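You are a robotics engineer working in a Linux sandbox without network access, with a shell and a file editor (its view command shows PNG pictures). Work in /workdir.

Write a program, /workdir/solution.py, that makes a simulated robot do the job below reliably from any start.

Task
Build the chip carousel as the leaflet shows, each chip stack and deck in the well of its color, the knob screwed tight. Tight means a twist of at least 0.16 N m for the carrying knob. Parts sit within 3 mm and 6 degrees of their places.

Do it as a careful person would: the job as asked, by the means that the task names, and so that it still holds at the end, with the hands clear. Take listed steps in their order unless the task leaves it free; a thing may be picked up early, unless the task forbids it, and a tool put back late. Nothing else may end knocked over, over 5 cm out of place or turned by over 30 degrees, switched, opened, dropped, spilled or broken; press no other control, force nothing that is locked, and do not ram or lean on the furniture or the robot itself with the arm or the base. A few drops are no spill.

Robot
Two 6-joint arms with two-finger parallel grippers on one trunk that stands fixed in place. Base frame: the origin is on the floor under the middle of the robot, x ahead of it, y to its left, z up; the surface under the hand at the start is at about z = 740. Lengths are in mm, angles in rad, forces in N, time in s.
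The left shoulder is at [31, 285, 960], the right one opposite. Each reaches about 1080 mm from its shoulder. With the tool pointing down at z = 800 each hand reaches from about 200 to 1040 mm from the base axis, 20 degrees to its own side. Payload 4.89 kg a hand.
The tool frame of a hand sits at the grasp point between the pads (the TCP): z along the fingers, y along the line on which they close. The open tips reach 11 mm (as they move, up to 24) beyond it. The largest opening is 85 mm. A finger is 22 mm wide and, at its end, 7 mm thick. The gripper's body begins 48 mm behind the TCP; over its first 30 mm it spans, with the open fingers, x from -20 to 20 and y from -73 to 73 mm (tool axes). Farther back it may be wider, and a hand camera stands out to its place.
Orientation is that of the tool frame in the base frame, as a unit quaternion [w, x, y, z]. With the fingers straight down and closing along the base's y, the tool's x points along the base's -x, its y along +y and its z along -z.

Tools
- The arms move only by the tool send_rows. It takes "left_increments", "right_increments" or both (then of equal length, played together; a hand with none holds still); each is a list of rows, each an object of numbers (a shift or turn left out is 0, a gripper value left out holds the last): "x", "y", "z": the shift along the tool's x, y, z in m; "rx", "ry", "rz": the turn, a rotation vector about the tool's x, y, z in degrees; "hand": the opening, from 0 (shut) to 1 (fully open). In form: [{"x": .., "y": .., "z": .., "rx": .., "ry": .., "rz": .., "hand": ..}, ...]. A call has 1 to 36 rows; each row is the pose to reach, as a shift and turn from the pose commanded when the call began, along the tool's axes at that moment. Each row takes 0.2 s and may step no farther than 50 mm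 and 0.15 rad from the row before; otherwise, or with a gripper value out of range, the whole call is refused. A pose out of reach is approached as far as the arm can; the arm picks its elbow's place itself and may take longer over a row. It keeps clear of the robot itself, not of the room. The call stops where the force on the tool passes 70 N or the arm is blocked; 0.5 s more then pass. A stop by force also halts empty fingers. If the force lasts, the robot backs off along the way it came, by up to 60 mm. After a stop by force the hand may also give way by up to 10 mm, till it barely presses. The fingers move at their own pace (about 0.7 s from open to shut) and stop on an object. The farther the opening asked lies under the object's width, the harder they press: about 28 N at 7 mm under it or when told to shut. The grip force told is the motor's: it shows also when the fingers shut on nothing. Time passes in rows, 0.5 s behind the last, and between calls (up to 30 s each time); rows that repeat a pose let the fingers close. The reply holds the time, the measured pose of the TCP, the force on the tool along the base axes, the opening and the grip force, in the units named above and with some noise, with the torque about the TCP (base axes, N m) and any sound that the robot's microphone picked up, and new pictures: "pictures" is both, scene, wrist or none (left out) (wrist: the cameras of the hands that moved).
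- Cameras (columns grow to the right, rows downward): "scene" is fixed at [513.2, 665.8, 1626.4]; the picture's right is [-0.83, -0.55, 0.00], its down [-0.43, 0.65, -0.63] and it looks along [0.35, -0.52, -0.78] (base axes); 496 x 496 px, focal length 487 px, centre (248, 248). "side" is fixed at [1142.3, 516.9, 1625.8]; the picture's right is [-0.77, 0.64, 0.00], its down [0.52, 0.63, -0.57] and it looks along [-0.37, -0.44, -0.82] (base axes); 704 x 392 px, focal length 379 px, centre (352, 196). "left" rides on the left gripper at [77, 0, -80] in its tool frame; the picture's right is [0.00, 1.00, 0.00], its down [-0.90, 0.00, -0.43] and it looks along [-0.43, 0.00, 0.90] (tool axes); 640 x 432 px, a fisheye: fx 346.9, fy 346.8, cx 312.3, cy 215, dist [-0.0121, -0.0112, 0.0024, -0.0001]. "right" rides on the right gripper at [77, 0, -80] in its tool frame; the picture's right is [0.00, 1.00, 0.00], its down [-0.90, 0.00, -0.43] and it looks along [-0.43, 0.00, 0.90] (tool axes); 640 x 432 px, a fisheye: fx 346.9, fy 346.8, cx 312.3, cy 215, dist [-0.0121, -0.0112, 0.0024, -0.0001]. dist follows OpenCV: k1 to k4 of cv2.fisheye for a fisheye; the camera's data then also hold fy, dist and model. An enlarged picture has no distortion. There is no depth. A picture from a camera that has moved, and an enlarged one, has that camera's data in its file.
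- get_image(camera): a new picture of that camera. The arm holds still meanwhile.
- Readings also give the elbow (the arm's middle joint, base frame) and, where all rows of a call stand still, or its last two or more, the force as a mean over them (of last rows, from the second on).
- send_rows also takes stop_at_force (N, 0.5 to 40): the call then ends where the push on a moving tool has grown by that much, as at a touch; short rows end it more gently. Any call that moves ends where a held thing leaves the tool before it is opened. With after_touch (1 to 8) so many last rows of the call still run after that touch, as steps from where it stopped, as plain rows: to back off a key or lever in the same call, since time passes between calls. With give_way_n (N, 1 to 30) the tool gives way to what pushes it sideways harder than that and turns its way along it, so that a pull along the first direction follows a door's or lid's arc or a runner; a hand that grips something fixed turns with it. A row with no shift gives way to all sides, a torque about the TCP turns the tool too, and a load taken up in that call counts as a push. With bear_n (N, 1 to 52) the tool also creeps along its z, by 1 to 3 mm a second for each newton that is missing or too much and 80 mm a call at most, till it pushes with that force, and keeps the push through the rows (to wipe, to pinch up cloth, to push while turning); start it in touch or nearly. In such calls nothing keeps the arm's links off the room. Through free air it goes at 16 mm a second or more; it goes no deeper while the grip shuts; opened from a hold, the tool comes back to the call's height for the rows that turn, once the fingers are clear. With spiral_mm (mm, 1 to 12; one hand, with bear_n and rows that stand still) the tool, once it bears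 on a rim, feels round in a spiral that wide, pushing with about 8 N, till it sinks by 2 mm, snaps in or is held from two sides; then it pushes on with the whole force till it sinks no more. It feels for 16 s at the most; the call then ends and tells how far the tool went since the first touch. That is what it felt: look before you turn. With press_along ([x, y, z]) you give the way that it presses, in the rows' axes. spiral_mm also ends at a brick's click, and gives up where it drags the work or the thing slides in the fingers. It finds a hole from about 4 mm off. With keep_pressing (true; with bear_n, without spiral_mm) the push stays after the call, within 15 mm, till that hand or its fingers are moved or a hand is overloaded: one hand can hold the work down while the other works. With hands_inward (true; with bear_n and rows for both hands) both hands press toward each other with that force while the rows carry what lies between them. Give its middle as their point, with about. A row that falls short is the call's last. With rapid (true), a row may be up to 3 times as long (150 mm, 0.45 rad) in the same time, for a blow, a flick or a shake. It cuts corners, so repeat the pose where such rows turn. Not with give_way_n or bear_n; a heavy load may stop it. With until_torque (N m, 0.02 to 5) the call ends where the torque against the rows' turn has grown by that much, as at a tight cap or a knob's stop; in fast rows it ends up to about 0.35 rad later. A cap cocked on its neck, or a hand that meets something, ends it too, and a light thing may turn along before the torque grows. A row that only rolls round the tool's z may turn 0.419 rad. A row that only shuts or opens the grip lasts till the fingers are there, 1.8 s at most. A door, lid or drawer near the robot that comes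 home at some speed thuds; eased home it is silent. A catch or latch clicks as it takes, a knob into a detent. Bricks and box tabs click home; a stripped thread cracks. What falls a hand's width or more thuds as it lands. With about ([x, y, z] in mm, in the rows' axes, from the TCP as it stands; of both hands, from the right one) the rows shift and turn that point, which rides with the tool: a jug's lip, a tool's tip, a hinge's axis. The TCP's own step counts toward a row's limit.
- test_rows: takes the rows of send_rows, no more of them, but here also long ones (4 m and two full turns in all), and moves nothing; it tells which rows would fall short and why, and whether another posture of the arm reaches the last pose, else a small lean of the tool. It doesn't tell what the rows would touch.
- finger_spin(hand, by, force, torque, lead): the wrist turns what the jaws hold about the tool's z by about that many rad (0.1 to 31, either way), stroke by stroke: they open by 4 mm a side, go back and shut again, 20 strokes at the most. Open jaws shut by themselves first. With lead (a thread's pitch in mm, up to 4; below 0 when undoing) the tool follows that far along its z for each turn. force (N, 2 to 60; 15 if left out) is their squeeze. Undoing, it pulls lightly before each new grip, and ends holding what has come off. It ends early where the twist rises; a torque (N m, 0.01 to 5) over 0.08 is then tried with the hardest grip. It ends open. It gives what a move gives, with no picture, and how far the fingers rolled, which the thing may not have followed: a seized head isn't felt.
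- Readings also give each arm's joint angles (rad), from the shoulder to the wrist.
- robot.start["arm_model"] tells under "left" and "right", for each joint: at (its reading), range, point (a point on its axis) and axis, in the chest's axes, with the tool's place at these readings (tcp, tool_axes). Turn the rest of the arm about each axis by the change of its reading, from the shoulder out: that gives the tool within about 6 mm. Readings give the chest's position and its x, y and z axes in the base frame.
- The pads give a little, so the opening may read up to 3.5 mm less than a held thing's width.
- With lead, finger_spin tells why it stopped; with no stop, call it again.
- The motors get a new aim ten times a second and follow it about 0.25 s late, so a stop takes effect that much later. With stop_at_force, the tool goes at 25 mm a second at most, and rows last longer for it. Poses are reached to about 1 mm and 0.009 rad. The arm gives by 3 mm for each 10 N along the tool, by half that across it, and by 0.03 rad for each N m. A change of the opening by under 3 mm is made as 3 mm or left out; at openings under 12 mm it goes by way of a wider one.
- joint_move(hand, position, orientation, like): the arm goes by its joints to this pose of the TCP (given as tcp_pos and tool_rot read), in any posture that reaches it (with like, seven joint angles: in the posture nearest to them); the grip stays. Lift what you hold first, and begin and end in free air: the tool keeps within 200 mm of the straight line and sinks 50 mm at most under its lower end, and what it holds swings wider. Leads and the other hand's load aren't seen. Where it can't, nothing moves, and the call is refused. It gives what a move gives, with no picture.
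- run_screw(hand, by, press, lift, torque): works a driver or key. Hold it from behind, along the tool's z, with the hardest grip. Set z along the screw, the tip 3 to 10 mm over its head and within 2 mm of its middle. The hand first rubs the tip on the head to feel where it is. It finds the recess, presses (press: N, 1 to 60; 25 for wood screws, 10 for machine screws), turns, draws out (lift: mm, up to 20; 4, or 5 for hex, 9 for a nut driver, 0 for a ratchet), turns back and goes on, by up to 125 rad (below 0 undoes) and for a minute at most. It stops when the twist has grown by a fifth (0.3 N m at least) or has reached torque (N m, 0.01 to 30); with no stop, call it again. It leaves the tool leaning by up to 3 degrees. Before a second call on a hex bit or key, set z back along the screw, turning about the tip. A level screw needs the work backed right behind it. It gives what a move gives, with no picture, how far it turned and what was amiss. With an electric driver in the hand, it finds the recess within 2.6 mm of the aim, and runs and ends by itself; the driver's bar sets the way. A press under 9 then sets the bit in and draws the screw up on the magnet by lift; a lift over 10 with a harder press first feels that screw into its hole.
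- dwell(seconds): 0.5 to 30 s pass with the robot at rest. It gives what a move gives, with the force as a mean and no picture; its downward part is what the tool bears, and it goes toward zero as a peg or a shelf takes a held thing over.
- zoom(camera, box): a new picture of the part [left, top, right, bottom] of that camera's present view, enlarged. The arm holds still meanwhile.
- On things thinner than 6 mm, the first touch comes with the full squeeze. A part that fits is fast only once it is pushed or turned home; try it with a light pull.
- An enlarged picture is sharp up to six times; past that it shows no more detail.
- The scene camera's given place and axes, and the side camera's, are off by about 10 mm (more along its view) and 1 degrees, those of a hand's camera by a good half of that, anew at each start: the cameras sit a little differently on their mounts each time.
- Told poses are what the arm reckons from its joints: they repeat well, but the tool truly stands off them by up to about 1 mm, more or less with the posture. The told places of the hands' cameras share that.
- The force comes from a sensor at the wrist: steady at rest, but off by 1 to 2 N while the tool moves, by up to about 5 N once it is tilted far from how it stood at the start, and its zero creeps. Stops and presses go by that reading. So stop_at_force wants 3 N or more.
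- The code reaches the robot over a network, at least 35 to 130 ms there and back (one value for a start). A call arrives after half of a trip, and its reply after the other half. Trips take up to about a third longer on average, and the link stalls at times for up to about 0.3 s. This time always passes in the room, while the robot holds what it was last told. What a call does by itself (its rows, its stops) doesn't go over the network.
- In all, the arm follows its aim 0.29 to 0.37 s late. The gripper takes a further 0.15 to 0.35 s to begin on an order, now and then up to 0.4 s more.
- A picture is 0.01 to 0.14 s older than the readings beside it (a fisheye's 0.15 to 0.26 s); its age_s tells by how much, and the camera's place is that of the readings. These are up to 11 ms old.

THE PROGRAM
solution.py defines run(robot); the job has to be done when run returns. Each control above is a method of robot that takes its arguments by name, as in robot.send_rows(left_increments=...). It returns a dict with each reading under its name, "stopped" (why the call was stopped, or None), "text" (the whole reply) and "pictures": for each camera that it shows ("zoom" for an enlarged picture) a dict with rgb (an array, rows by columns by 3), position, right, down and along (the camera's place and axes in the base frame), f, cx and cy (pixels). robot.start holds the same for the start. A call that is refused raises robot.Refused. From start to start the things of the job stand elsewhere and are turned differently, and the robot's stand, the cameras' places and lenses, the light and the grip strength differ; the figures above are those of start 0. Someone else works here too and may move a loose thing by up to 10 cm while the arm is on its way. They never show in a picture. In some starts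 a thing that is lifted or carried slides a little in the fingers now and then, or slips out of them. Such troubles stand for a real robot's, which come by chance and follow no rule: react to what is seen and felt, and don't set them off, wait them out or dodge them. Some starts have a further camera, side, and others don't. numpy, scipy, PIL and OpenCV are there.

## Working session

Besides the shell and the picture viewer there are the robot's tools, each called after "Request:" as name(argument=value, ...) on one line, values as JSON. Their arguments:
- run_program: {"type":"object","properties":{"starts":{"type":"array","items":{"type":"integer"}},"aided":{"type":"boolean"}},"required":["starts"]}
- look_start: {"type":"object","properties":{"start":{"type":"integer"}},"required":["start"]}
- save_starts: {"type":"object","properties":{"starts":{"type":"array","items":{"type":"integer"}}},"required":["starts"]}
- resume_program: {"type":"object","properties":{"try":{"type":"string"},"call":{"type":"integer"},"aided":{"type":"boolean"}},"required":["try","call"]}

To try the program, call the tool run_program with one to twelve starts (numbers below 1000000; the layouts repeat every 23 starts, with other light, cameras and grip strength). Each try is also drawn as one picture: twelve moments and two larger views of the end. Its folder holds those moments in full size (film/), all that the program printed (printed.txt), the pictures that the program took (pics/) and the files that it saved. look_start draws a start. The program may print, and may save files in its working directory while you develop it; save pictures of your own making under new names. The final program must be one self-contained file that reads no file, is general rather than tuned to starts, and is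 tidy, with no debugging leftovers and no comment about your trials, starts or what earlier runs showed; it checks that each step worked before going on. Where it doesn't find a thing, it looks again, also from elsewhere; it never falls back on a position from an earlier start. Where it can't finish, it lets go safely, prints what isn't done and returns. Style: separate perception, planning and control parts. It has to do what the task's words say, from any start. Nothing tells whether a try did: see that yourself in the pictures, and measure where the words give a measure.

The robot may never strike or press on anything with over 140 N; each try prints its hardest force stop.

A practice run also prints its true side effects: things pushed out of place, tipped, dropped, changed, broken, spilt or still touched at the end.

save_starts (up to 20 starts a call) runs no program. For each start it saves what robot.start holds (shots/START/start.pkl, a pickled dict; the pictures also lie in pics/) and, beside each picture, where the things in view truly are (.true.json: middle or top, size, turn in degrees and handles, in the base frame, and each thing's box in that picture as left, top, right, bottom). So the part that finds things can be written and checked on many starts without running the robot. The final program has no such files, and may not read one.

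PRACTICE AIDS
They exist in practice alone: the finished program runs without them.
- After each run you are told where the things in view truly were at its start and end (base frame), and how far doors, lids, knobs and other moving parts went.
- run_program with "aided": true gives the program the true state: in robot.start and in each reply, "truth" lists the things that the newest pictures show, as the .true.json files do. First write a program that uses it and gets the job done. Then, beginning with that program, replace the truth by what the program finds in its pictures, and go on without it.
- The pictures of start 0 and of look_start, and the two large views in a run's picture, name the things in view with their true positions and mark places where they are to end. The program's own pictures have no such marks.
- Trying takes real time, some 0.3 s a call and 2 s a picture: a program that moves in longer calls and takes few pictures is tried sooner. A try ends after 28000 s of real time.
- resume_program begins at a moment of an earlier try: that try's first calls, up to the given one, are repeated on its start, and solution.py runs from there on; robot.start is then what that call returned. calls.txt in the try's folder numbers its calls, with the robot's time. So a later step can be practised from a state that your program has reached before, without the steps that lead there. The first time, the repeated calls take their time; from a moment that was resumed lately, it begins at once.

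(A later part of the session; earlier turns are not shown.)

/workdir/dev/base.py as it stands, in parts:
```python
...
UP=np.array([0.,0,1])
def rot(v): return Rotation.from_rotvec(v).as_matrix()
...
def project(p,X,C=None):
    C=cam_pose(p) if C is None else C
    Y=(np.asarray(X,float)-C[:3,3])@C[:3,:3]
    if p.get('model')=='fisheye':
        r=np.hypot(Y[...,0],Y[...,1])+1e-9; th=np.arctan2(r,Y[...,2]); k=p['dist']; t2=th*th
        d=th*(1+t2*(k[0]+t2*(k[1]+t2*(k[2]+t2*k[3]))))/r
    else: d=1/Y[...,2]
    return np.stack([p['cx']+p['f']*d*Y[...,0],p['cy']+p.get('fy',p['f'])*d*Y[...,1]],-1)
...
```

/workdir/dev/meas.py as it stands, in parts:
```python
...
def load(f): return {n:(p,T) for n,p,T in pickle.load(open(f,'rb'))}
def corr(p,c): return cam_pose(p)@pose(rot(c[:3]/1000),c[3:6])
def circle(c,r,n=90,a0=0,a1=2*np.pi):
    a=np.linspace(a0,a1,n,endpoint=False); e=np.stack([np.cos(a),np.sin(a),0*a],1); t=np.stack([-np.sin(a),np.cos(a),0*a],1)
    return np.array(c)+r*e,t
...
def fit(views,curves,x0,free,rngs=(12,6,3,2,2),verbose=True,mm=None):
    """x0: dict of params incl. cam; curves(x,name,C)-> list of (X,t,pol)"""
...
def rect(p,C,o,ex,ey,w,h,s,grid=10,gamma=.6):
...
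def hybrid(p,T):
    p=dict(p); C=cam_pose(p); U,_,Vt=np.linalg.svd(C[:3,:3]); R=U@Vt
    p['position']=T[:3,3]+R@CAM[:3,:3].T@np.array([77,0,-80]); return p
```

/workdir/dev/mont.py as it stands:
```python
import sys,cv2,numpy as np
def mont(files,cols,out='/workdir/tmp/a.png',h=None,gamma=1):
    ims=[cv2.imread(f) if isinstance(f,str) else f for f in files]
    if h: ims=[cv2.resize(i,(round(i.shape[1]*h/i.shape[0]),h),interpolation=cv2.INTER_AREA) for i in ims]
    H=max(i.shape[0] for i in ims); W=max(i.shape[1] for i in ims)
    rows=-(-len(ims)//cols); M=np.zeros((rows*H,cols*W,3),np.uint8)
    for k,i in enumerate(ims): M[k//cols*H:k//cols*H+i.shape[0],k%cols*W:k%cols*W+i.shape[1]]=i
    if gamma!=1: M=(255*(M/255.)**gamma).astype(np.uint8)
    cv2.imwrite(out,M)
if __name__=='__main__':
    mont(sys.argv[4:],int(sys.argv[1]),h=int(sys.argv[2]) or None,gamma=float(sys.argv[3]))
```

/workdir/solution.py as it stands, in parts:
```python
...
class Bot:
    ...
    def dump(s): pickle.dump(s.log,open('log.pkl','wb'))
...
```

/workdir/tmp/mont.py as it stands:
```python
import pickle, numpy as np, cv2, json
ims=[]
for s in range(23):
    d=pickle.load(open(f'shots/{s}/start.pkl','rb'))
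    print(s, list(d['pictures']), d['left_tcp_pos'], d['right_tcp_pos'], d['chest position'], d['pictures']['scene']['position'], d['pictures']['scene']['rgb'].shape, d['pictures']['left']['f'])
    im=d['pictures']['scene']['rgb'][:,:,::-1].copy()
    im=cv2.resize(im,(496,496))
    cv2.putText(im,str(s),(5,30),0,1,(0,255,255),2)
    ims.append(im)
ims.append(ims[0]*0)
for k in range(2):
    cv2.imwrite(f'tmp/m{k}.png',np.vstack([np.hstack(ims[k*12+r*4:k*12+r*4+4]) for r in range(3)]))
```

View /workdir/tmp/a.png

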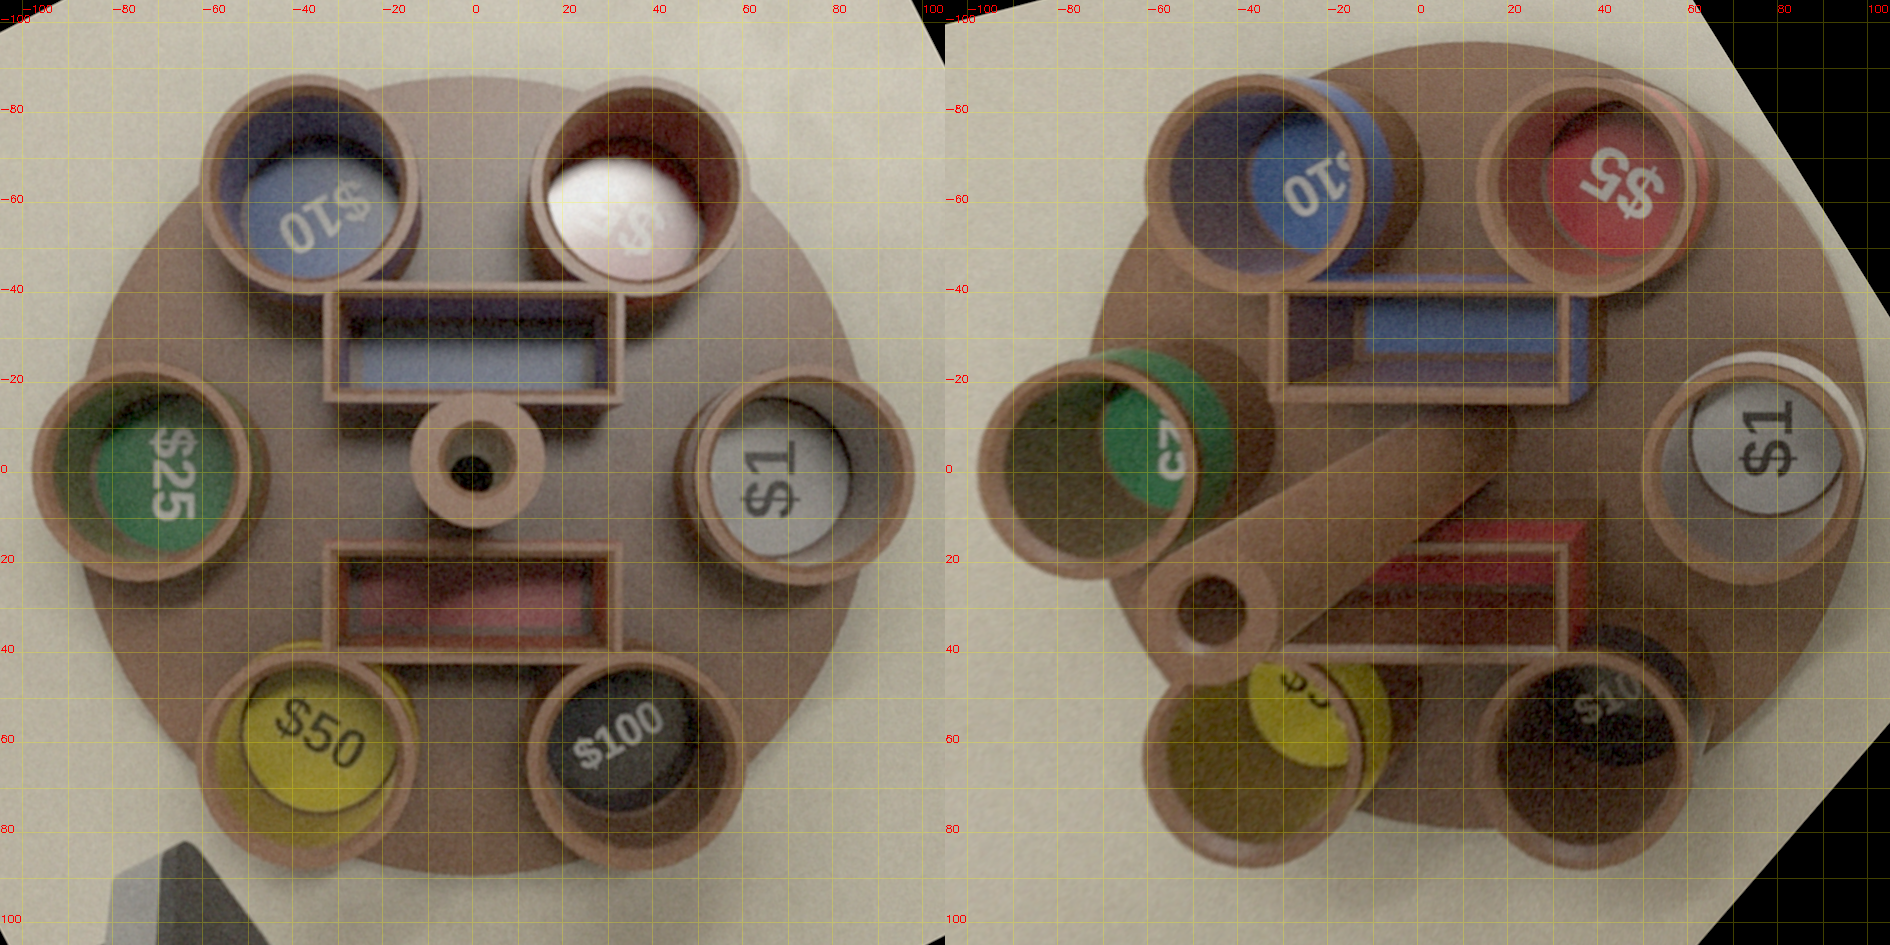

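View /workdir/tmp/b.png

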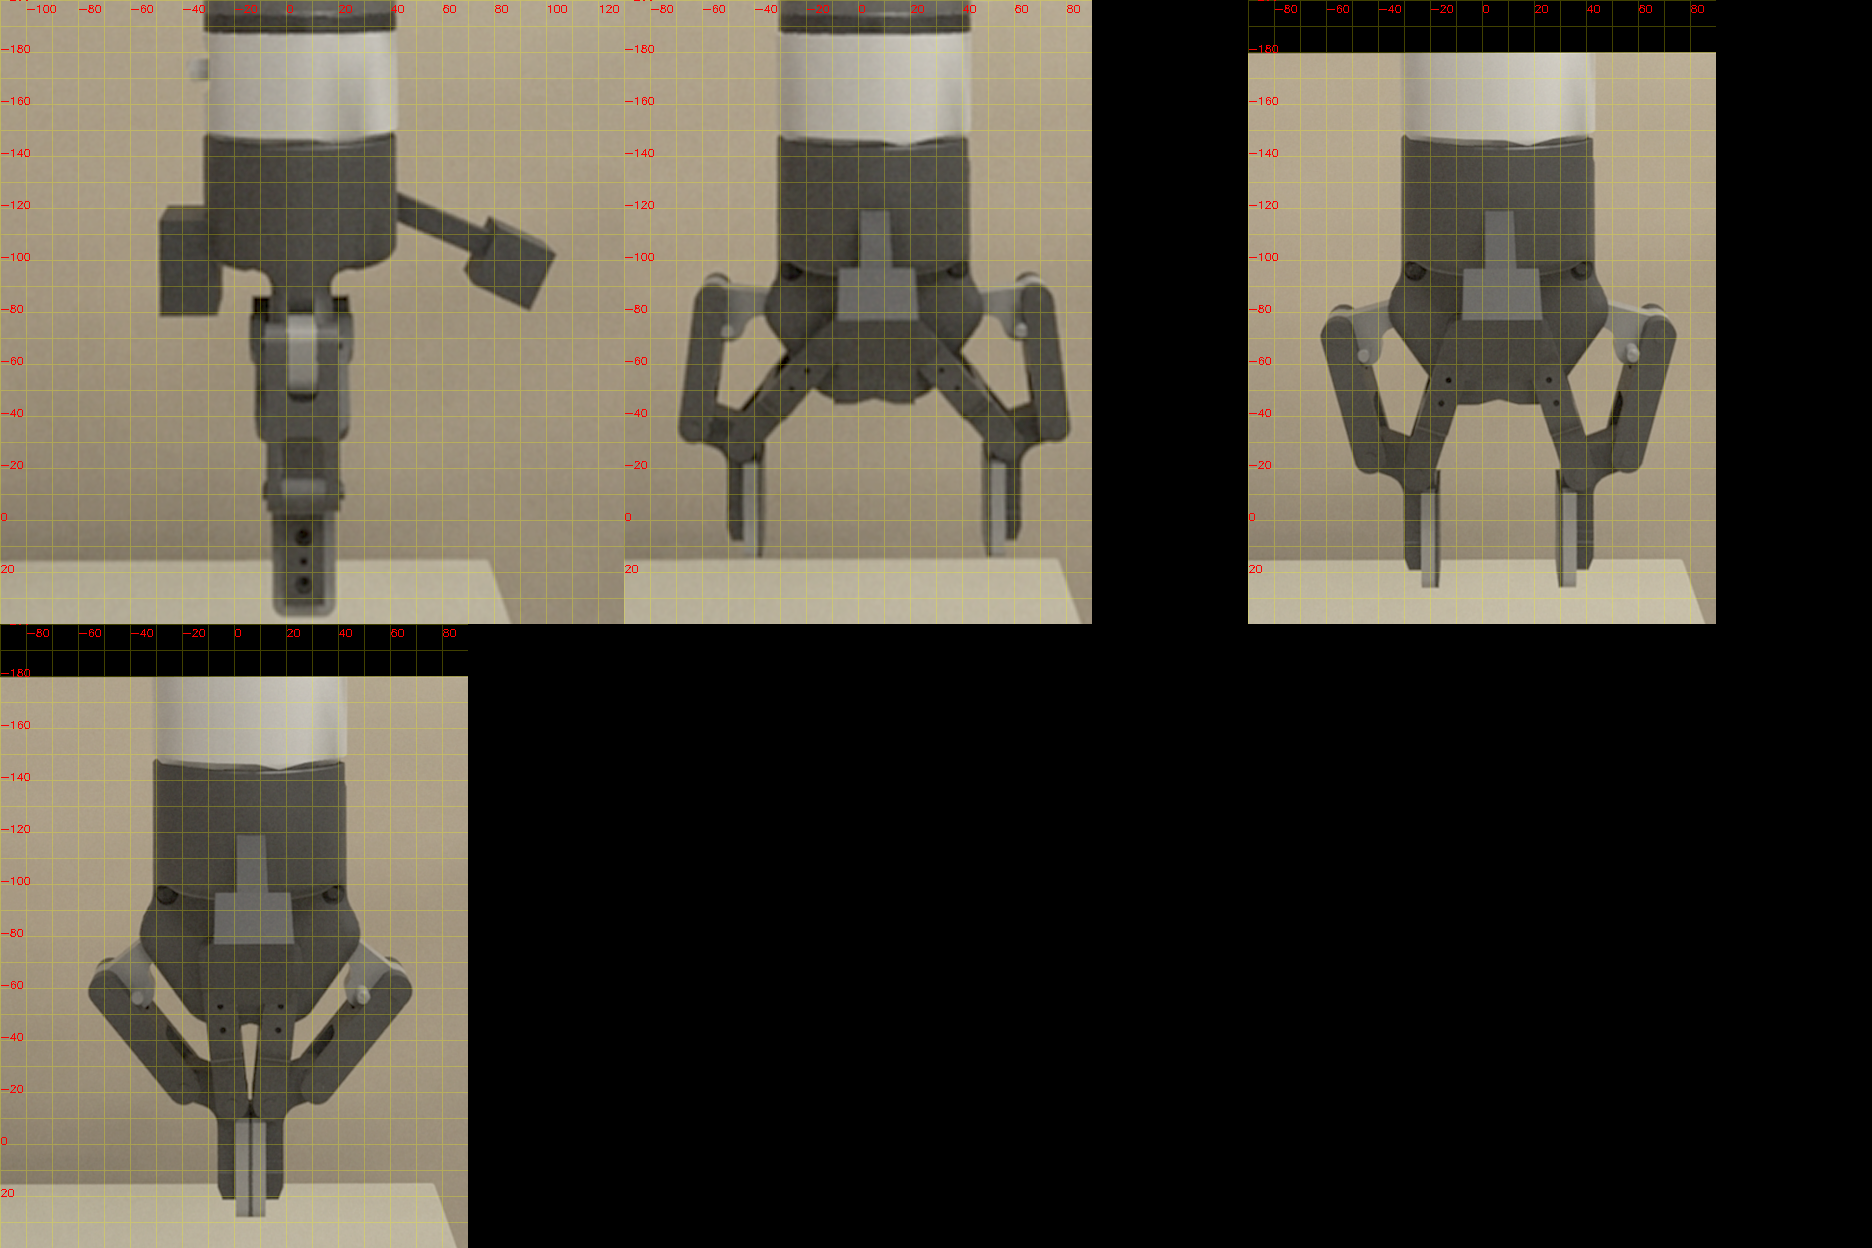

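```bash
cd /workdir; cat > tmp/m5.py <<'E'
import sys; sys.path.insert(0,'/workdir/dev')
from meas import *
L=load('runs/005_start0/log.pkl'); x=pickle.load(open('tmp/x1.pkl','rb'))
V={n:hybrid(L[n][0],L[n][1]['left']) for n in L if n.endswith('z') and n[:4]=='drum'}
def line(a,b,n):
    a=np.array(a,float);b=np.array(b,float); return a+(b-a)*np.linspace(.1,.9,n)[:,None],np.tile((b-a)/np.linalg.norm(b-a),(n,1))
def curves(x,n,C):
    R=rot([0,0,x['yaw']/100]); o=np.array([*x['c'],740]); out=[]
    for k in range(6):
        c=[x['wr']*math.cos(k*np.pi/3),x['wr']*math.sin(k*np.pi/3),x['h']]
        out.append((*circle(c,x['ro'],40),0))
    for s in(1,-1):
        a,b=x['so']; P=[[a,-b],[a,b],[-a,b],[-a,-b]]
        for i in range(4): out.append((*line([P[i][0],P[i][1]+s*x['sy'],x['sh']],[P[(i+1)%4][0],P[(i+1)%4][1]+s*x['sy'],x['sh']],10),[1,1,1]))
    out.append((*circle([0,0,x['th']],x['tr'],30),0)); out.append((*circle([0,0,x['th']],x['ti'],20),[-1,-1,-1]))
    return [(X@R.T+o,t@R.T,p) for X,t,p in out]
x.update(c=[709,411.9],yaw=260,wr=73.3,h=34,ro=24.3,so=[33.2,13.2],sy=28.7,sh=34,th=100,tr=11,ti=6)
x=fit(V,curves,x,['c','yaw','wr','h','ro','so','sy','sh','th','tr','ti'],rngs=(3,2,2))
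# radial profiles
def prof(n,c,z,r):
    p=V[n]; C=corr(p,x['cam']); a=np.linspace(0,2*np.pi,200); X=np.stack([c[0]+r[:,None]*np.cos(a),c[1]+r[:,None]*np.sin(a),z+0*r[:,None]*a],-1)
    u=project(p,X,C)-.5; return cv2.remap(p['rgb'],u[...,0].astype('f4'),u[...,1].astype('f4'),1)
ims=[]
R=rot([0,0,x['yaw']/100]); 
for n,cc in (('drum3z',[-73.3,0,34]),('drum3z',[0,28.7,34]),('drum5z',[0,0,100])):
    ims.append(rect(V[n],corr(V[n],x['cam']),R@cc+[*x['c'],740],R[:,0],-R[:,1],(-36,36),(-30,30),8,5))
L0=load('runs/004_start0/log.pkl')
def side(LL,n,c,w,h,s,g):
    p=hybrid(LL[n][0],LL[n][1]['left']); C=corr(p,x['cam']); d=C[:3,3]-c; e=np.cross(UP,d); e/=np.linalg.norm(e)
    return rect(p,C,c,e,[0,0,-1],w,h,s,g)
ims.append(side(L0,'tip1z',np.array([804.4,99.7,896]),(-14,14),(-8,20),17,2))
ims.append(side(L,'knob1z',np.array([954,123,766]),(-24,24),(-20,40),8,4))
p=hybrid(L['cover0z'][0],L['cover0z'][1]['left']); ims.append(rect(p,corr(p,x['cam']),[935.7,279.8,756],[0,1,0],[1,0,0],(-24,24),(-28,20),10,4,gamma=.45))
p=hybrid(L0['tip2z'][0],L0['tip2z'][1]['left']); ims.append(rect(p,corr(p,x['cam']),[804.4,99.7,896],[0,1,0],[1,0,0],(-12,12),(-12,12),20,2))
p=hybrid(L['race0z'][0],L['race0z'][1]['left']); ims.append(rect(p,corr(p,x['cam']),[590.6,154.8,749.7],[0,1,0],[1,0,0],(-12,12),(-12,12),20,2))
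p=hybrid(L['foot1z'][0],L['foot1z'][1]['left']); ims.append(rect(p,corr(p,x['cam']),[804.4,99.7,740],[1,0,0],[0,0,-1],(-100,20),(-60,20),4.8,5))
ims[-1]=side(L,'foot1z',np.array([804.4,99.7,740]),(-40,40),(-60,20),6,5)
mont(ims,3)
E
python3 tmp/m5.py
```

```text
{'drum0z': 0.09, 'drum1z': 0.11, 'drum2z': 0.14, 'drum3z': 0.23, 'drum4z': 0.09, 'drum5z': 0.1, 'drum6z': 0.09}
{'c': array([708.955, 411.898]), 'yaw': array(259.512), 'wr': array(73.806), 'h': array(33.833), 'ro': array(24.44), 'so': array([33.369, 13.48 ]), 'sy': array(28.929), 'sh': array(34.112), 'th': array(99.662), 'tr': array(11.099), 'ti': array(5.395)}
```

View /workdir/tmp/a.png

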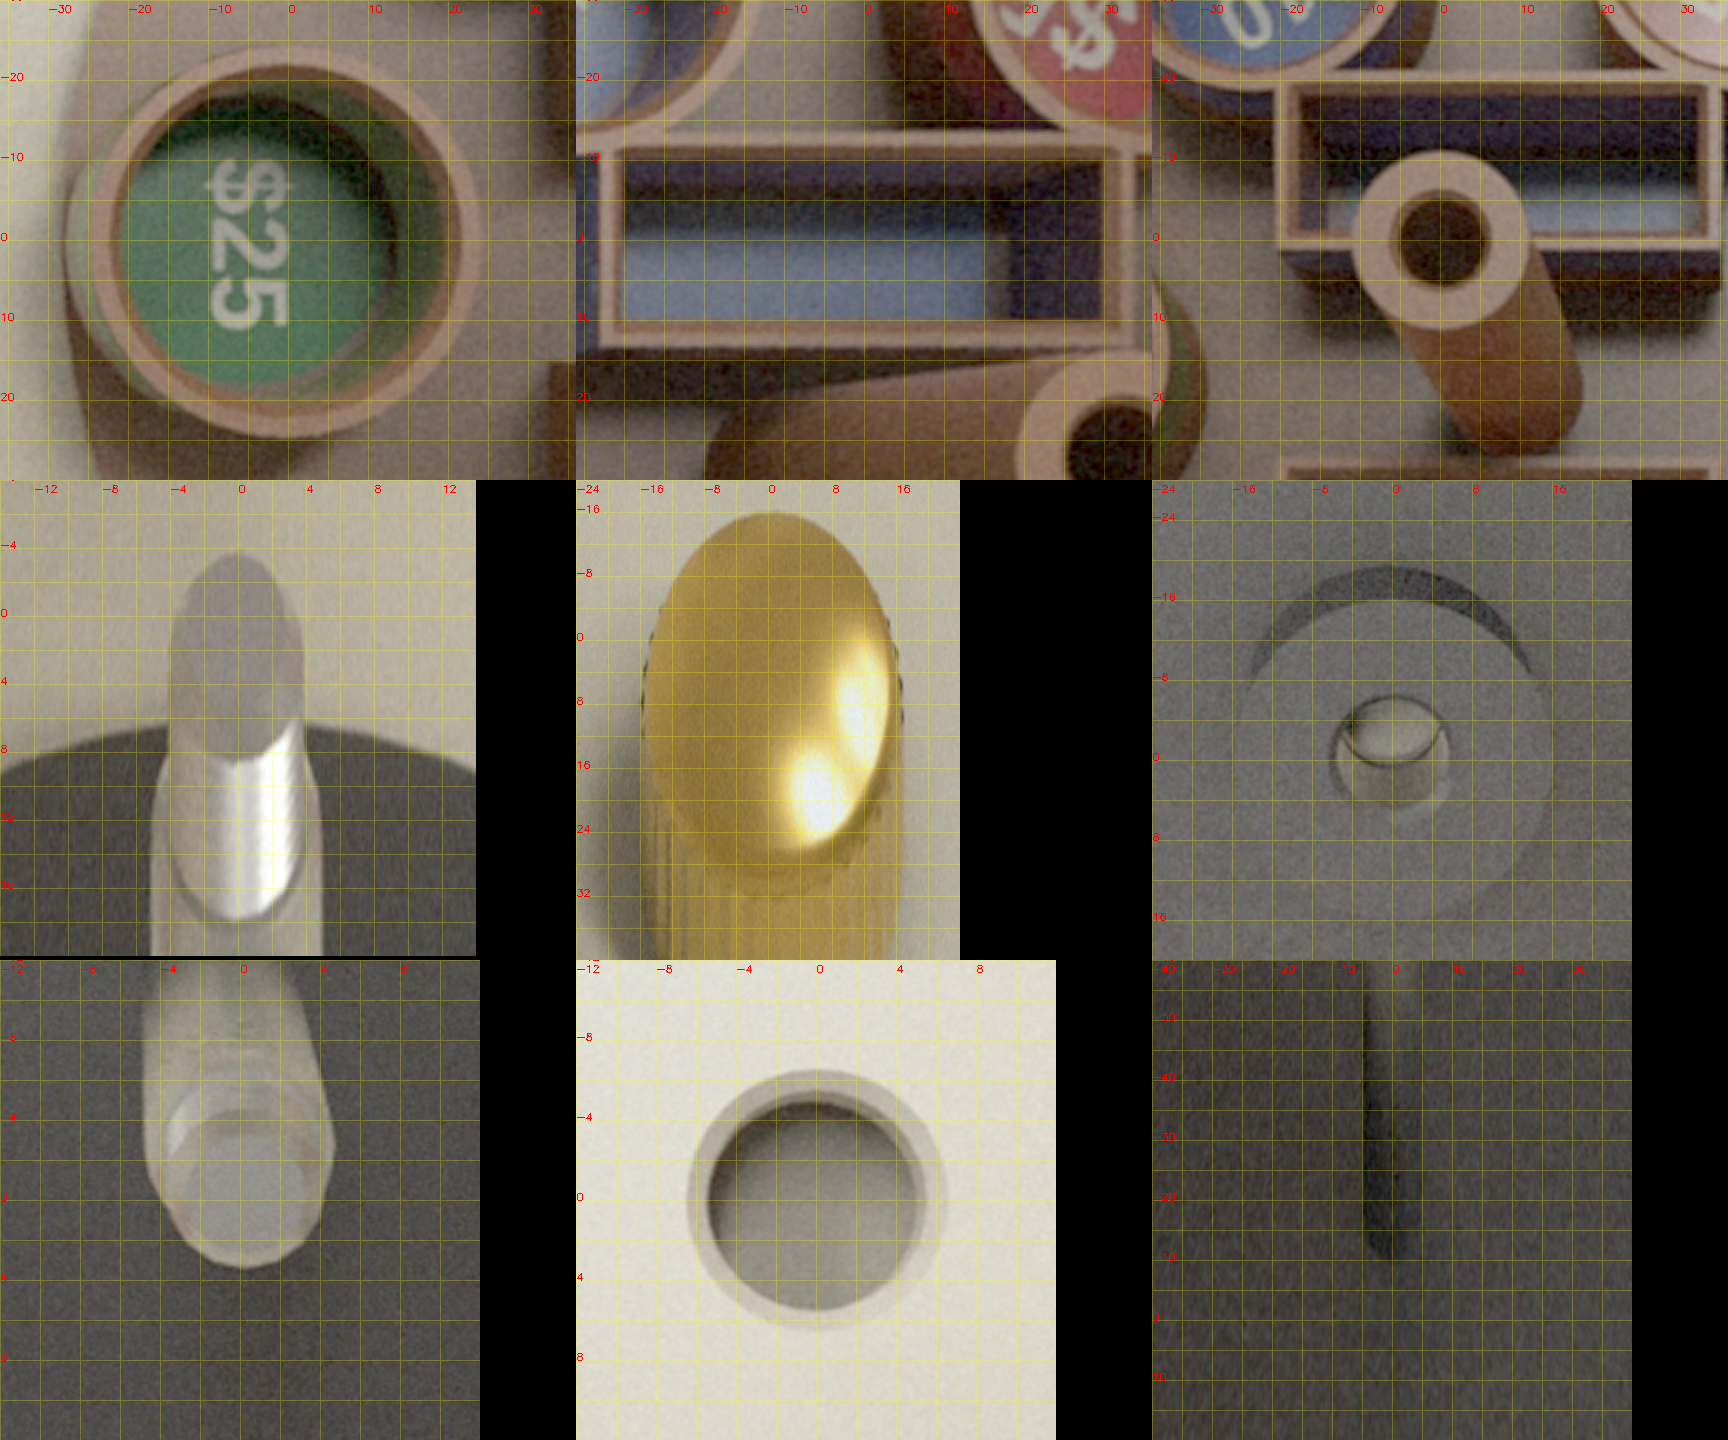

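```bash
cd /workdir; mkdir -p src; cat > src/a_geometry.py <<'E'
"""Build the chip carousel: ball race, drum, decks, chip stacks, cover and knob, in the leaflet's order.

The file has six parts: geometry, the parts' shapes, perception, planning, control and the job.
Lengths are in mm, angles in rad, forces in N; a pose is a 4 x 4 matrix in the base frame.
"""
import itertools
import math

import cv2
import numpy as np
from scipy.spatial.transform import Rotation

# ======================================================================================================
# Geometry
# ======================================================================================================

TABLE_Z = 740.0
UP = np.array([0.0, 0.0, 1.0])
TOOL_DOWN = np.diag([-1.0, 1.0, -1.0])


def turn(vector):
    """The rotation matrix of a rotation vector (or of an array of them)."""
    return Rotation.from_rotvec(vector).as_matrix()


def turn_vector(matrix):
    return Rotation.from_matrix(matrix).as_rotvec()


def yawed(angle):
    return turn(np.multiply.outer(angle, UP))


def pose(rotation=np.eye(3), place=(0.0, 0.0, 0.0)):
    rotation, place = np.asarray(rotation, float), np.asarray(place, float)
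    result = np.zeros(np.broadcast_shapes(rotation.shape[:-2], place.shape[:-1]) + (4, 4))
    result[..., :3, :3], result[..., :3, 3], result[..., 3, 3] = rotation, place, 1.0
    return result


def inverse(frame):
    return np.linalg.inv(frame)


def shifted(frame, shift):
    """The pose moved along the base axes."""
    return pose(frame[..., :3, :3], frame[..., :3, 3] + shift)


def carry(frame, points):
    """Points given in a frame (or in each of many frames), in the frame's parent."""
    return np.asarray(points, float) @ np.swapaxes(frame[..., :3, :3], -1, -2) + frame[..., None, :3, 3]


def unit(vector):
    return vector / (np.linalg.norm(vector, axis=-1, keepdims=True) + 1e-12)


def dot(a, b):
    return np.sum(a * b, axis=-1)


def aligned(a, b):
    """The least rotation that takes direction a to direction b."""
    axis = np.cross(a, b)
    return turn(unit(axis) * math.atan2(np.linalg.norm(axis), np.dot(a, b)))


def gap_between(a, b):
    """Distance and angle between two poses."""
    return np.linalg.norm(a[:3, 3] - b[:3, 3]), np.linalg.norm(turn_vector(a[:3, :3].T @ b[:3, :3]))


def ring(count, start=0.0):
    """Unit vectors evenly spread round the z axis."""
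    angle = start + np.arange(count) * 2 * np.pi / count
    return np.stack([np.cos(angle), np.sin(angle), np.zeros(count)], axis=-1)


def grid(*axes):
    return np.stack(np.meshgrid(*axes, indexing="ij"), axis=-1).reshape(-1, len(axes))


class Solid:
    """A box, or a cylinder along its own z, given by its middle's pose and its half sizes."""

    def __init__(self, frame, half, is_round):
        self.frame, self.half, self.is_round = frame, np.asarray(half, float), is_round

    def moved(self, frame):
        return Solid(frame @ self.frame, self.half, self.is_round)

    def local(self, points):
        return (points - self.frame[:3, 3]) @ self.frame[:3, :3]

    def distance(self, points):
        """Signed distance from the surface."""
        p = np.abs(self.local(points))
        if self.is_round:
            excess = [np.hypot(p[..., 0], p[..., 1]) - self.half[0], p[..., 2] - self.half[2]]
        else:
            excess = [p[..., i] - self.half[i] for i in range(3)]
        outside = np.sqrt(sum(np.maximum(e, 0) ** 2 for e in excess))
        return outside + np.minimum(np.maximum.reduce(excess), 0)

    def hides(self, eye, points, grown=0.0):
        """Whether the solid, grown by a margin, cuts the lines from the eye to the points."""
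        start, half = self.local(eye), self.half + grown
        way = self.local(points) - start + 1e-9
        near, far = np.zeros(way.shape[:-1]), np.ones(way.shape[:-1])
        for i in [2] if self.is_round else range(3):
            a, b = (-half[i] - start[i]) / way[..., i], (half[i] - start[i]) / way[..., i]
            near, far = np.maximum(near, np.minimum(a, b)), np.minimum(far, np.maximum(a, b))
        if self.is_round:
            square, middle = dot(way[..., :2], way[..., :2]), -way[..., :2] @ start[:2]
            root = np.sqrt(np.maximum(middle ** 2 - square * (start[:2] @ start[:2] - half[0] ** 2), 0))
            near, far = np.maximum(near, (middle - root) / square), np.minimum(far, (middle + root) / square)
        return near < far

    def skin(self, spacing):
        """Points on the surface."""
        x, y, z = (np.linspace(-h, h, 2 + int(2 * h / spacing)) for h in self.half)
        if self.is_round:
            rim = ring(max(8, int(2 * np.pi * self.half[0] / spacing))) * self.half[0]
            disc = grid(x, y, z[[0, -1]])
            points = np.vstack([rim + h * UP for h in z] + [disc[np.hypot(disc[:, 0], disc[:, 1]) < self.half[0]]])
        else:
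            points = grid(x, y, z)
            points = points[(np.abs(points) > self.half - 1e-6).any(axis=1)]
        return carry(self.frame, points)


def cylinder(radius, low, high, at=(0.0, 0.0)):
    return Solid(pose(place=[at[0], at[1], (low + high) / 2]), [radius, radius, (high - low) / 2], True)


def box(low, high):
    low, high = np.array(low, float), np.array(high, float)
    return Solid(pose(place=(low + high) / 2), np.abs(high - low) / 2, False)
E
cat > src/d1_kinematics.py <<'E'


# ======================================================================================================
# Planning
# ======================================================================================================

class Arm:
    """One arm's kinematics in its elbow-up posture; the link lengths come from the robot's own model."""

    JOINTS = [0, 1, 3, 4, 5, 6]
    LEAST_BEND = 0.16

    def __init__(self, side, start):
        model = start["arm_model"][side]
        point, axis = np.array(model["point"]), np.array(model["axis"])
        self.side, self.sign = side, -np.sign(axis[0][2])
        self.base = point[0] + start["chest position"]
        across = axis[1]

        def length(a, b):
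            return np.linalg.norm((a - b) - across * np.dot(a - b, across))

        self.upper, self.fore = length(point[3], point[1]), length(point[4], point[3])
        self.wrist = np.linalg.norm(point[6] - point[5])
        self.offset = abs(np.dot(point[5] - point[0], across))
        self.hand = np.dot(model["tcp"] - point[5], model["tool_axes"][2])
        self.low, self.high = np.array(model["range"])[self.JOINTS].T + [[0.04], [-0.04]]
        self.low[2], self.low[4] = self.LEAST_BEND, 0.35
        self.high[4] = np.pi - 0.35

    def solve(self, tools):
        """Joint angles for tool poses, and whether each pose is within reach and range."""
        x, z = tools[..., :3, 0], tools[..., :3, 2]
        centre = tools[..., :3, 3] - self.hand * z - self.base
        flat = np.maximum(np.hypot(centre[..., 0], centre[..., 1]), self.offset)
        heading = np.arctan2(centre[..., 1], centre[..., 0]) + self.sign * np.arcsin(self.offset / flat)
        ahead = np.stack([np.cos(heading), np.sin(heading), 0 * heading], axis=-1)
        across = np.cross(UP, ahead)
        link = unit(np.cross(z, across))
        out, up = dot(centre - self.wrist * link, ahead), (centre - self.wrist * link)[..., 2]
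        cosine = (out ** 2 + up ** 2 - self.upper ** 2 - self.fore ** 2) / (2 * self.upper * self.fore)
        elbow = np.arccos(np.clip(cosine, -1, 1))
        shoulder = np.arctan2(out, up) - np.arctan2(self.fore * np.sin(elbow), self.upper + self.fore * np.cos(elbow))
        pitch = np.arctan2(-link[..., 2], dot(link, ahead))
        joints = np.stack([-self.sign * heading, shoulder, elbow, shoulder + elbow - pitch,
                           np.pi / 2 + self.sign * np.arcsin(np.clip(dot(z, across), -1, 1)),
                           self.sign * np.arctan2(dot(x, np.cross(z, link)), -dot(x, link))], axis=-1)
        return joints, ((joints >= self.low) & (joints <= self.high)).all(axis=-1)

    def forward(self, joints):
        """Tool poses for joint angles, and points along the arm from the elbow to the wrist's centre."""
        q = [joints[..., i, None] for i in range(6)]
        ahead = np.concatenate([np.cos(q[0]), -self.sign * np.sin(q[0]), 0 * q[0]], axis=-1)
        across = np.cross(UP, ahead)
        elbow = self.base + self.upper * (np.sin(q[1]) * ahead + np.cos(q[1]) * UP)
        wrist = elbow + self.fore * (np.sin(q[1] + q[2]) * ahead + np.cos(q[1] + q[2]) * UP)
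        link = np.cos(q[1] + q[2] - q[3]) * ahead - np.sin(q[1] + q[2] - q[3]) * UP
        knee = wrist - self.sign * self.offset * across
        centre = knee + self.wrist * link
        z = np.sin(q[4]) * np.cross(across, link) - self.sign * np.cos(q[4]) * across
        x = self.sign * np.sin(q[5]) * np.cross(z, link) - np.cos(q[5]) * link
        tools = pose(np.stack([x, np.cross(z, x), z], axis=-1), centre + self.hand * z)
        points = [elbow + (wrist - elbow) * t for t in (0, 0.25, 0.5, 0.75, 1)]
        return tools, np.stack(points + [(wrist + knee) / 2, knee, (knee + centre) / 2, centre], axis=-2)
E
cat > tmp/tk.py <<'E'
import pickle
exec(open('src/a_geometry.py').read()+open('src/d1_kinematics.py').read())
np.set_printoptions(precision=3,suppress=True)
d=pickle.load(open('shots/0/start.pkl','rb'))
for h,q,p,r in (('left',[0.241,0.25,1.525,1.777,1.569,1.808],[599.9,149.1,1050.4],[0,-.706,.708,-.001]),('right',[-0.131,0.091,1.363,1.302,0.723,-1.768],[599.2,-172.9,1256.3],[.294,-.643,.643,.295])):
    a=Arm(h,d); print(vars(a))
    T=pose(Rotation.from_quat([*r[1:],r[0]]).as_matrix(),p)
    print(a.solve(T),q); print(gap_between(a.forward(np.array(q))[0],T))
E
python3 tmp/tk.py
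```

```text
{'side': 'left', 'sign': np.float64(1.0), 'base': array([ 59.9, 420. , 960. ]), 'upper': np.float64(425.04486023711434), 'fore': np.float64(392.0103819935871), 'wrist': np.float64(141.4420022482714), 'offset': np.float64(133.97117), 'hand': np.float64(241.98635999999996), 'low': array([-2.927, -1.618,  0.16 , -1.112,  0.35 , -3.014]), 'high': array([2.927, 1.915, 2.822, 4.725, 2.792, 3.014])}
(array([0.241, 0.154, 1.643, 1.799, 1.57 , 1.809]), np.True_) [0.241, 0.25, 1.525, 1.777, 1.569, 1.808]
(np.float64(41.899562801668104), np.float64(0.0012638422217497928))
{'side': 'right', 'sign': np.float64(-1.0), 'base': array([  59.9, -420. ,  960. ]), 'upper': np.float64(424.981291813849), 'fore': np.float64(391.99592824769076), 'wrist': np.float64(141.48872746618366), 'offset': np.float64(134.02975), 'hand': np.float64(242.06754), 'low': array([-2.927, -1.618,  0.16 , -1.112,  0.35 , -3.014]), 'high': array([2.927, 1.915, 2.822, 4.725, 2.792, 3.014])}
(array([-0.132, -0.005,  1.445,  1.288,  0.722, -1.771]), np.True_) [-0.131, 0.091, 1.363, 1.302, 0.723, -1.768]
(np.float64(41.76442344753667), np.float64(0.0027514330370306387))
```

```bash
cd /workdir; sed -i 's/self.wrist = np.linalg.norm(point\[6\] - point\[5\])/self.wrist = abs(np.dot(point[6] - point[5], axis[5]))/' src/d1_kinematics.py; python3 tmp/tk.py | grep -v side
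cat > dev/collect.py <<'E'
import pickle
CAM=pose(np.array([[0,1,0],[-.9028,0,-.43],[-.43,0,.9028]]).T,[77,0,-80])
def down(yaw=0,tilt=0): return yawed(yaw)@turn([0,-tilt,0])@TOOL_DOWN
def look_pose(X,dist,yaw,lean):
    R=down(yaw,lean-math.asin(.43)); C=R@CAM[:3,:3]
    return pose(R,np.array(X)-dist*C[:,2]-R@CAM[:3,3])
def project(p,X):
    Y=(np.asarray(X,float)-p['position'])@np.array([p['right'],p['down'],p['along']]).T
    r=np.hypot(Y[0],Y[1])+1e-9; d=np.arctan2(r,Y[2])/r
    return p['cx']+p['f']*d*Y[0],p['cy']+p['f']*d*Y[1]
def run(robot):
    last=dict(robot.start); arms={h:Arm(h,last) for h in('left','right')}; log=[]; truth={}
    def call(name,**k):
        r=getattr(robot,name)(**k); last.update(r)
        for t in r.get('truth') or []: truth[(t['name'],tuple(t['centre']))]=t
        return r
    def T(h):
        q=last[h+'_tool_rot']; return pose(Rotation.from_quat([*q[1:],q[0]]).as_matrix(),last[h+'_tcp_pos'])
    def path(h,G):
        a=arms[h]; q0=a.solve(T(h))[0]; q1,ok=a.solve(G)
        if not ok: return None
        for n in range(2,100):
            P=a.forward(q0+(q1-q0)*np.linspace(0,1,n)[:,None])[0]
            g=np.array([gap_between(P[i],P[i+1]) for i in range(n-1)])
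            if g[:,0].max()<44 and g[:,1].max()<.135: return list(P[1:])+[G,G]
    def go(h,G):
        P=path(h,G)
        if P is None: print('unreachable',G[:3,3]); return False
        while P:
            D=inverse(T(h))@np.array(P[:36]); P=P[36:]
            r=call('send_rows',**{h+'_increments':[dict(zip(('x','y','z','rx','ry','rz'),map(float,[*d[:3,3]/1000,*np.degrees(turn_vector(d[:3,:3]))]))) for d in D]})
            if r['stopped']: print(r['text'])
        if gap_between(T(h),G)[0]>3: print('short',h,G[:3,3],last['text'])
        return True
    def keep(h,n,p): log.append((n,h,p,T(h) if h!='scene' else None))
    def pic(h,n): p=call('get_image',camera=h)['pictures'][h]; keep(h,n,p); return p
    def zoom(h,n,X,half):
        C=T(h)@CAM; p=dict(position=C[:3,3],right=C[:3,0],down=C[:3,1],along=C[:3,2],f=346.9,cx=312.3,cy=215)
        u,v=project(p,X); w=half/np.linalg.norm(X-C[:3,3])*347
        keep(h,n,call('zoom',camera=h,box=[int(b) for b in(u-w,v-w,u+w,v+w)])['pictures']['zoom'])
    park={h:pose(down(s*.3),[450,s*500,1080]) for h,s in(('left',1),('right',-1))}
    go('left',park['left'])
    for h,ys in(('right',(-250,0)),('left',(150,450))):
        for i,(x,y,t) in enumerate([(560,ys[0],0),(790,ys[0],.2),(790,ys[1],.2),(560,ys[1],0)]):
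            if go(h,pose(down(0,t),[x,y,1070])): pic(h,f'survey{h}{i}')
        th=list(truth.values())
        tg=[t for t in th if t['name']==('chip drum' if h=='left' else 'carousel foot')][0]; X=np.array([*tg['centre'][:2],780.])
        b=math.atan2(X[1]-arms[h].base[1],X[0]-60)
        for i,(yaw,lean,dist) in enumerate([(-1.3,.55,340),(0,.8,330),(0,.3,330),(1.3,.55,340),(2.5,.45,340),(0.6,.6,400)]):
            if go(h,look_pose(X,dist,b+yaw*(1 if h=='left' else -1),lean)): zoom(h,f'cal{h}{i}',X,115)
        for i,t in enumerate(th):
            X=np.array(t['centre'])
            if t['name'] in('leaflet','chip drum') or (h=='right')!=(X[1]<0): continue
            b=math.atan2(X[1]-arms[h].base[1],X[0]-60)
            for lean in(.3,.45,.6,.75,.9):
                G=look_pose(X,330,b+(-.6,0,.6)[i%3],lean)
                if arms[h].solve(G)[1] and G[2,3]>925 and (t['name']!='carousel foot' or G[2,3]>960):
                    go(h,G); zoom(h,f'near{i} {t["name"]}',X,max(t['size'])*.6+15); log[-1]+=(t,); break
        go(h,park[h])
    pic('scene','scene')
    pickle.dump(dict(log=log,truth=list(truth.values())),open('log.pkl','wb'))
E
cat src/a_geometry.py src/d1_kinematics.py dev/collect.py > solution.py
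```

```text
(array([0.241, 0.249, 1.527, 1.777, 1.57 , 1.809]), np.True_) [0.241, 0.25, 1.525, 1.777, 1.569, 1.808]
(np.float64(0.5723142378758522), np.float64(0.0012638422217497928))
(array([-0.132,  0.091,  1.361,  1.299,  0.722, -1.771]), np.True_) [-0.131, 0.091, 1.363, 1.302, 0.723, -1.768]
(np.float64(0.87995475486653), np.float64(0.0027514330370306387))
```

Request:
run_program(starts=[23], aided=true)

```text
start 23: the program ran to its end; ended at 88 s after 60 calls; force stops 0; side effects: none; picture: runs/006_start23/film.png
truly, at the start (base frame, mm): carousel foot middle [805.0, 100.0, 818.0], turned -90.0 degrees; ball race middle [591.0, 155.0, 745.0], turned 1.0 degrees; chip stack middle [602.0, -98.0, 760.0], turned 26.0 degrees; chip stack middle [633.0, 2.0, 760.0], turned 173.0 degrees; chip stack middle [726.0, -221.0, 760.0], turned -70.0 degrees; chip stack middle [668.0, 127.0, 760.0], turned -154.0 degrees; chip stack middle [749.0, -97.0, 760.0], turned 146.0 degrees; chip stack middle [930.0, -158.0, 760.0], turned -159.0 degrees; card deck middle [912.0, -56.0, 785.0], turned 61.0 degrees; card deck middle [932.0, -282.0, 785.0], turned -145.0 degrees; chip drum middle [709.0, 412.0, 790.0], turned 149.0 degrees; deck cover middle [936.0, 280.0, 748.0], turned -77.0 degrees; carrying knob middle [954.0, 123.0, 753.0], turned -128.0 degrees
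truly, at the end (base frame, mm): carousel foot middle [805.0, 100.0, 818.0], turned -90.0 degrees; ball race middle [591.0, 155.0, 745.0], turned 1.0 degrees; chip stack middle [602.0, -98.0, 760.0], turned 26.0 degrees; chip stack middle [633.0, 2.0, 760.0], turned 173.0 degrees; chip stack middle [726.0, -221.0, 760.0], turned -70.0 degrees; chip stack middle [668.0, 127.0, 760.0], turned -154.0 degrees; chip stack middle [749.0, -97.0, 760.0], turned 146.0 degrees; chip stack middle [930.0, -158.0, 760.0], turned -159.0 degrees; card deck middle [912.0, -56.0, 785.0], turned 61.0 degrees; card deck middle [932.0, -282.0, 785.0], turned -145.0 degrees; chip drum middle [709.0, 412.0, 790.0], turned 149.0 degrees; deck cover middle [936.0, 280.0, 748.0], turned -77.0 degrees; carrying knob middle [954.0, 123.0, 753.0], turned -128.0 degrees
unreachable [835.79513943  12.54777066 998.40242049]
unreachable [ 778.06712743   81.20121646 1004.99801308]
unreachable [733.53024716 159.06189516 998.40242049]
unreachable [ 827.14949281  166.87627492 1006.56746043]
```

```bash
cd /workdir; python3 - <<'E'
s=open('dev/collect.py').read()
s=s.replace("""tg=[t for t in th if t['name']==('chip drum' if h=='left' else 'carousel foot')][0]; X=np.array([*tg['centre'][:2],780.])""",
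"""tg=[t for t in th if t['name']=='chip drum'][0] if h=='left' else min([t for t in th if t['name'] in('chip stack','card deck')],key=lambda t:np.hypot(t['centre'][0]-580,t['centre'][1]+250)); X=np.array([*tg['centre'][:2],780.])""")
s=s.replace("zoom(h,f'cal{h}{i}',X,115)","zoom(h,f'cal{h}{i}',X,115 if h=='left' else 70); log[-1]+=(tg,)")
s=s.replace("        go(h,park[h])\n","""        go(h,pose(down(),[520,-330 if h=='right' else 330,1000]))
        for w in(85,30):
            call('send_rows',**{h+'_increments':[dict(hand=w/85)]}); call('dwell',seconds=.5)
            keep(h,f'fing{h}{w}',call('zoom',camera=h,box=[130,70,490,430] if w==85 else [210,200,420,410])['pictures']['zoom']); log[-1]+=(last[h+'_gripper_width'],)
        call('send_rows',**{h+'_increments':[dict(hand=1)]})
        go(h,park[h])
""")
open('dev/collect.py','w').write(s)
E
cat src/a_geometry.py src/d1_kinematics.py dev/collect.py > solution.py
```

```text
(no output)
```

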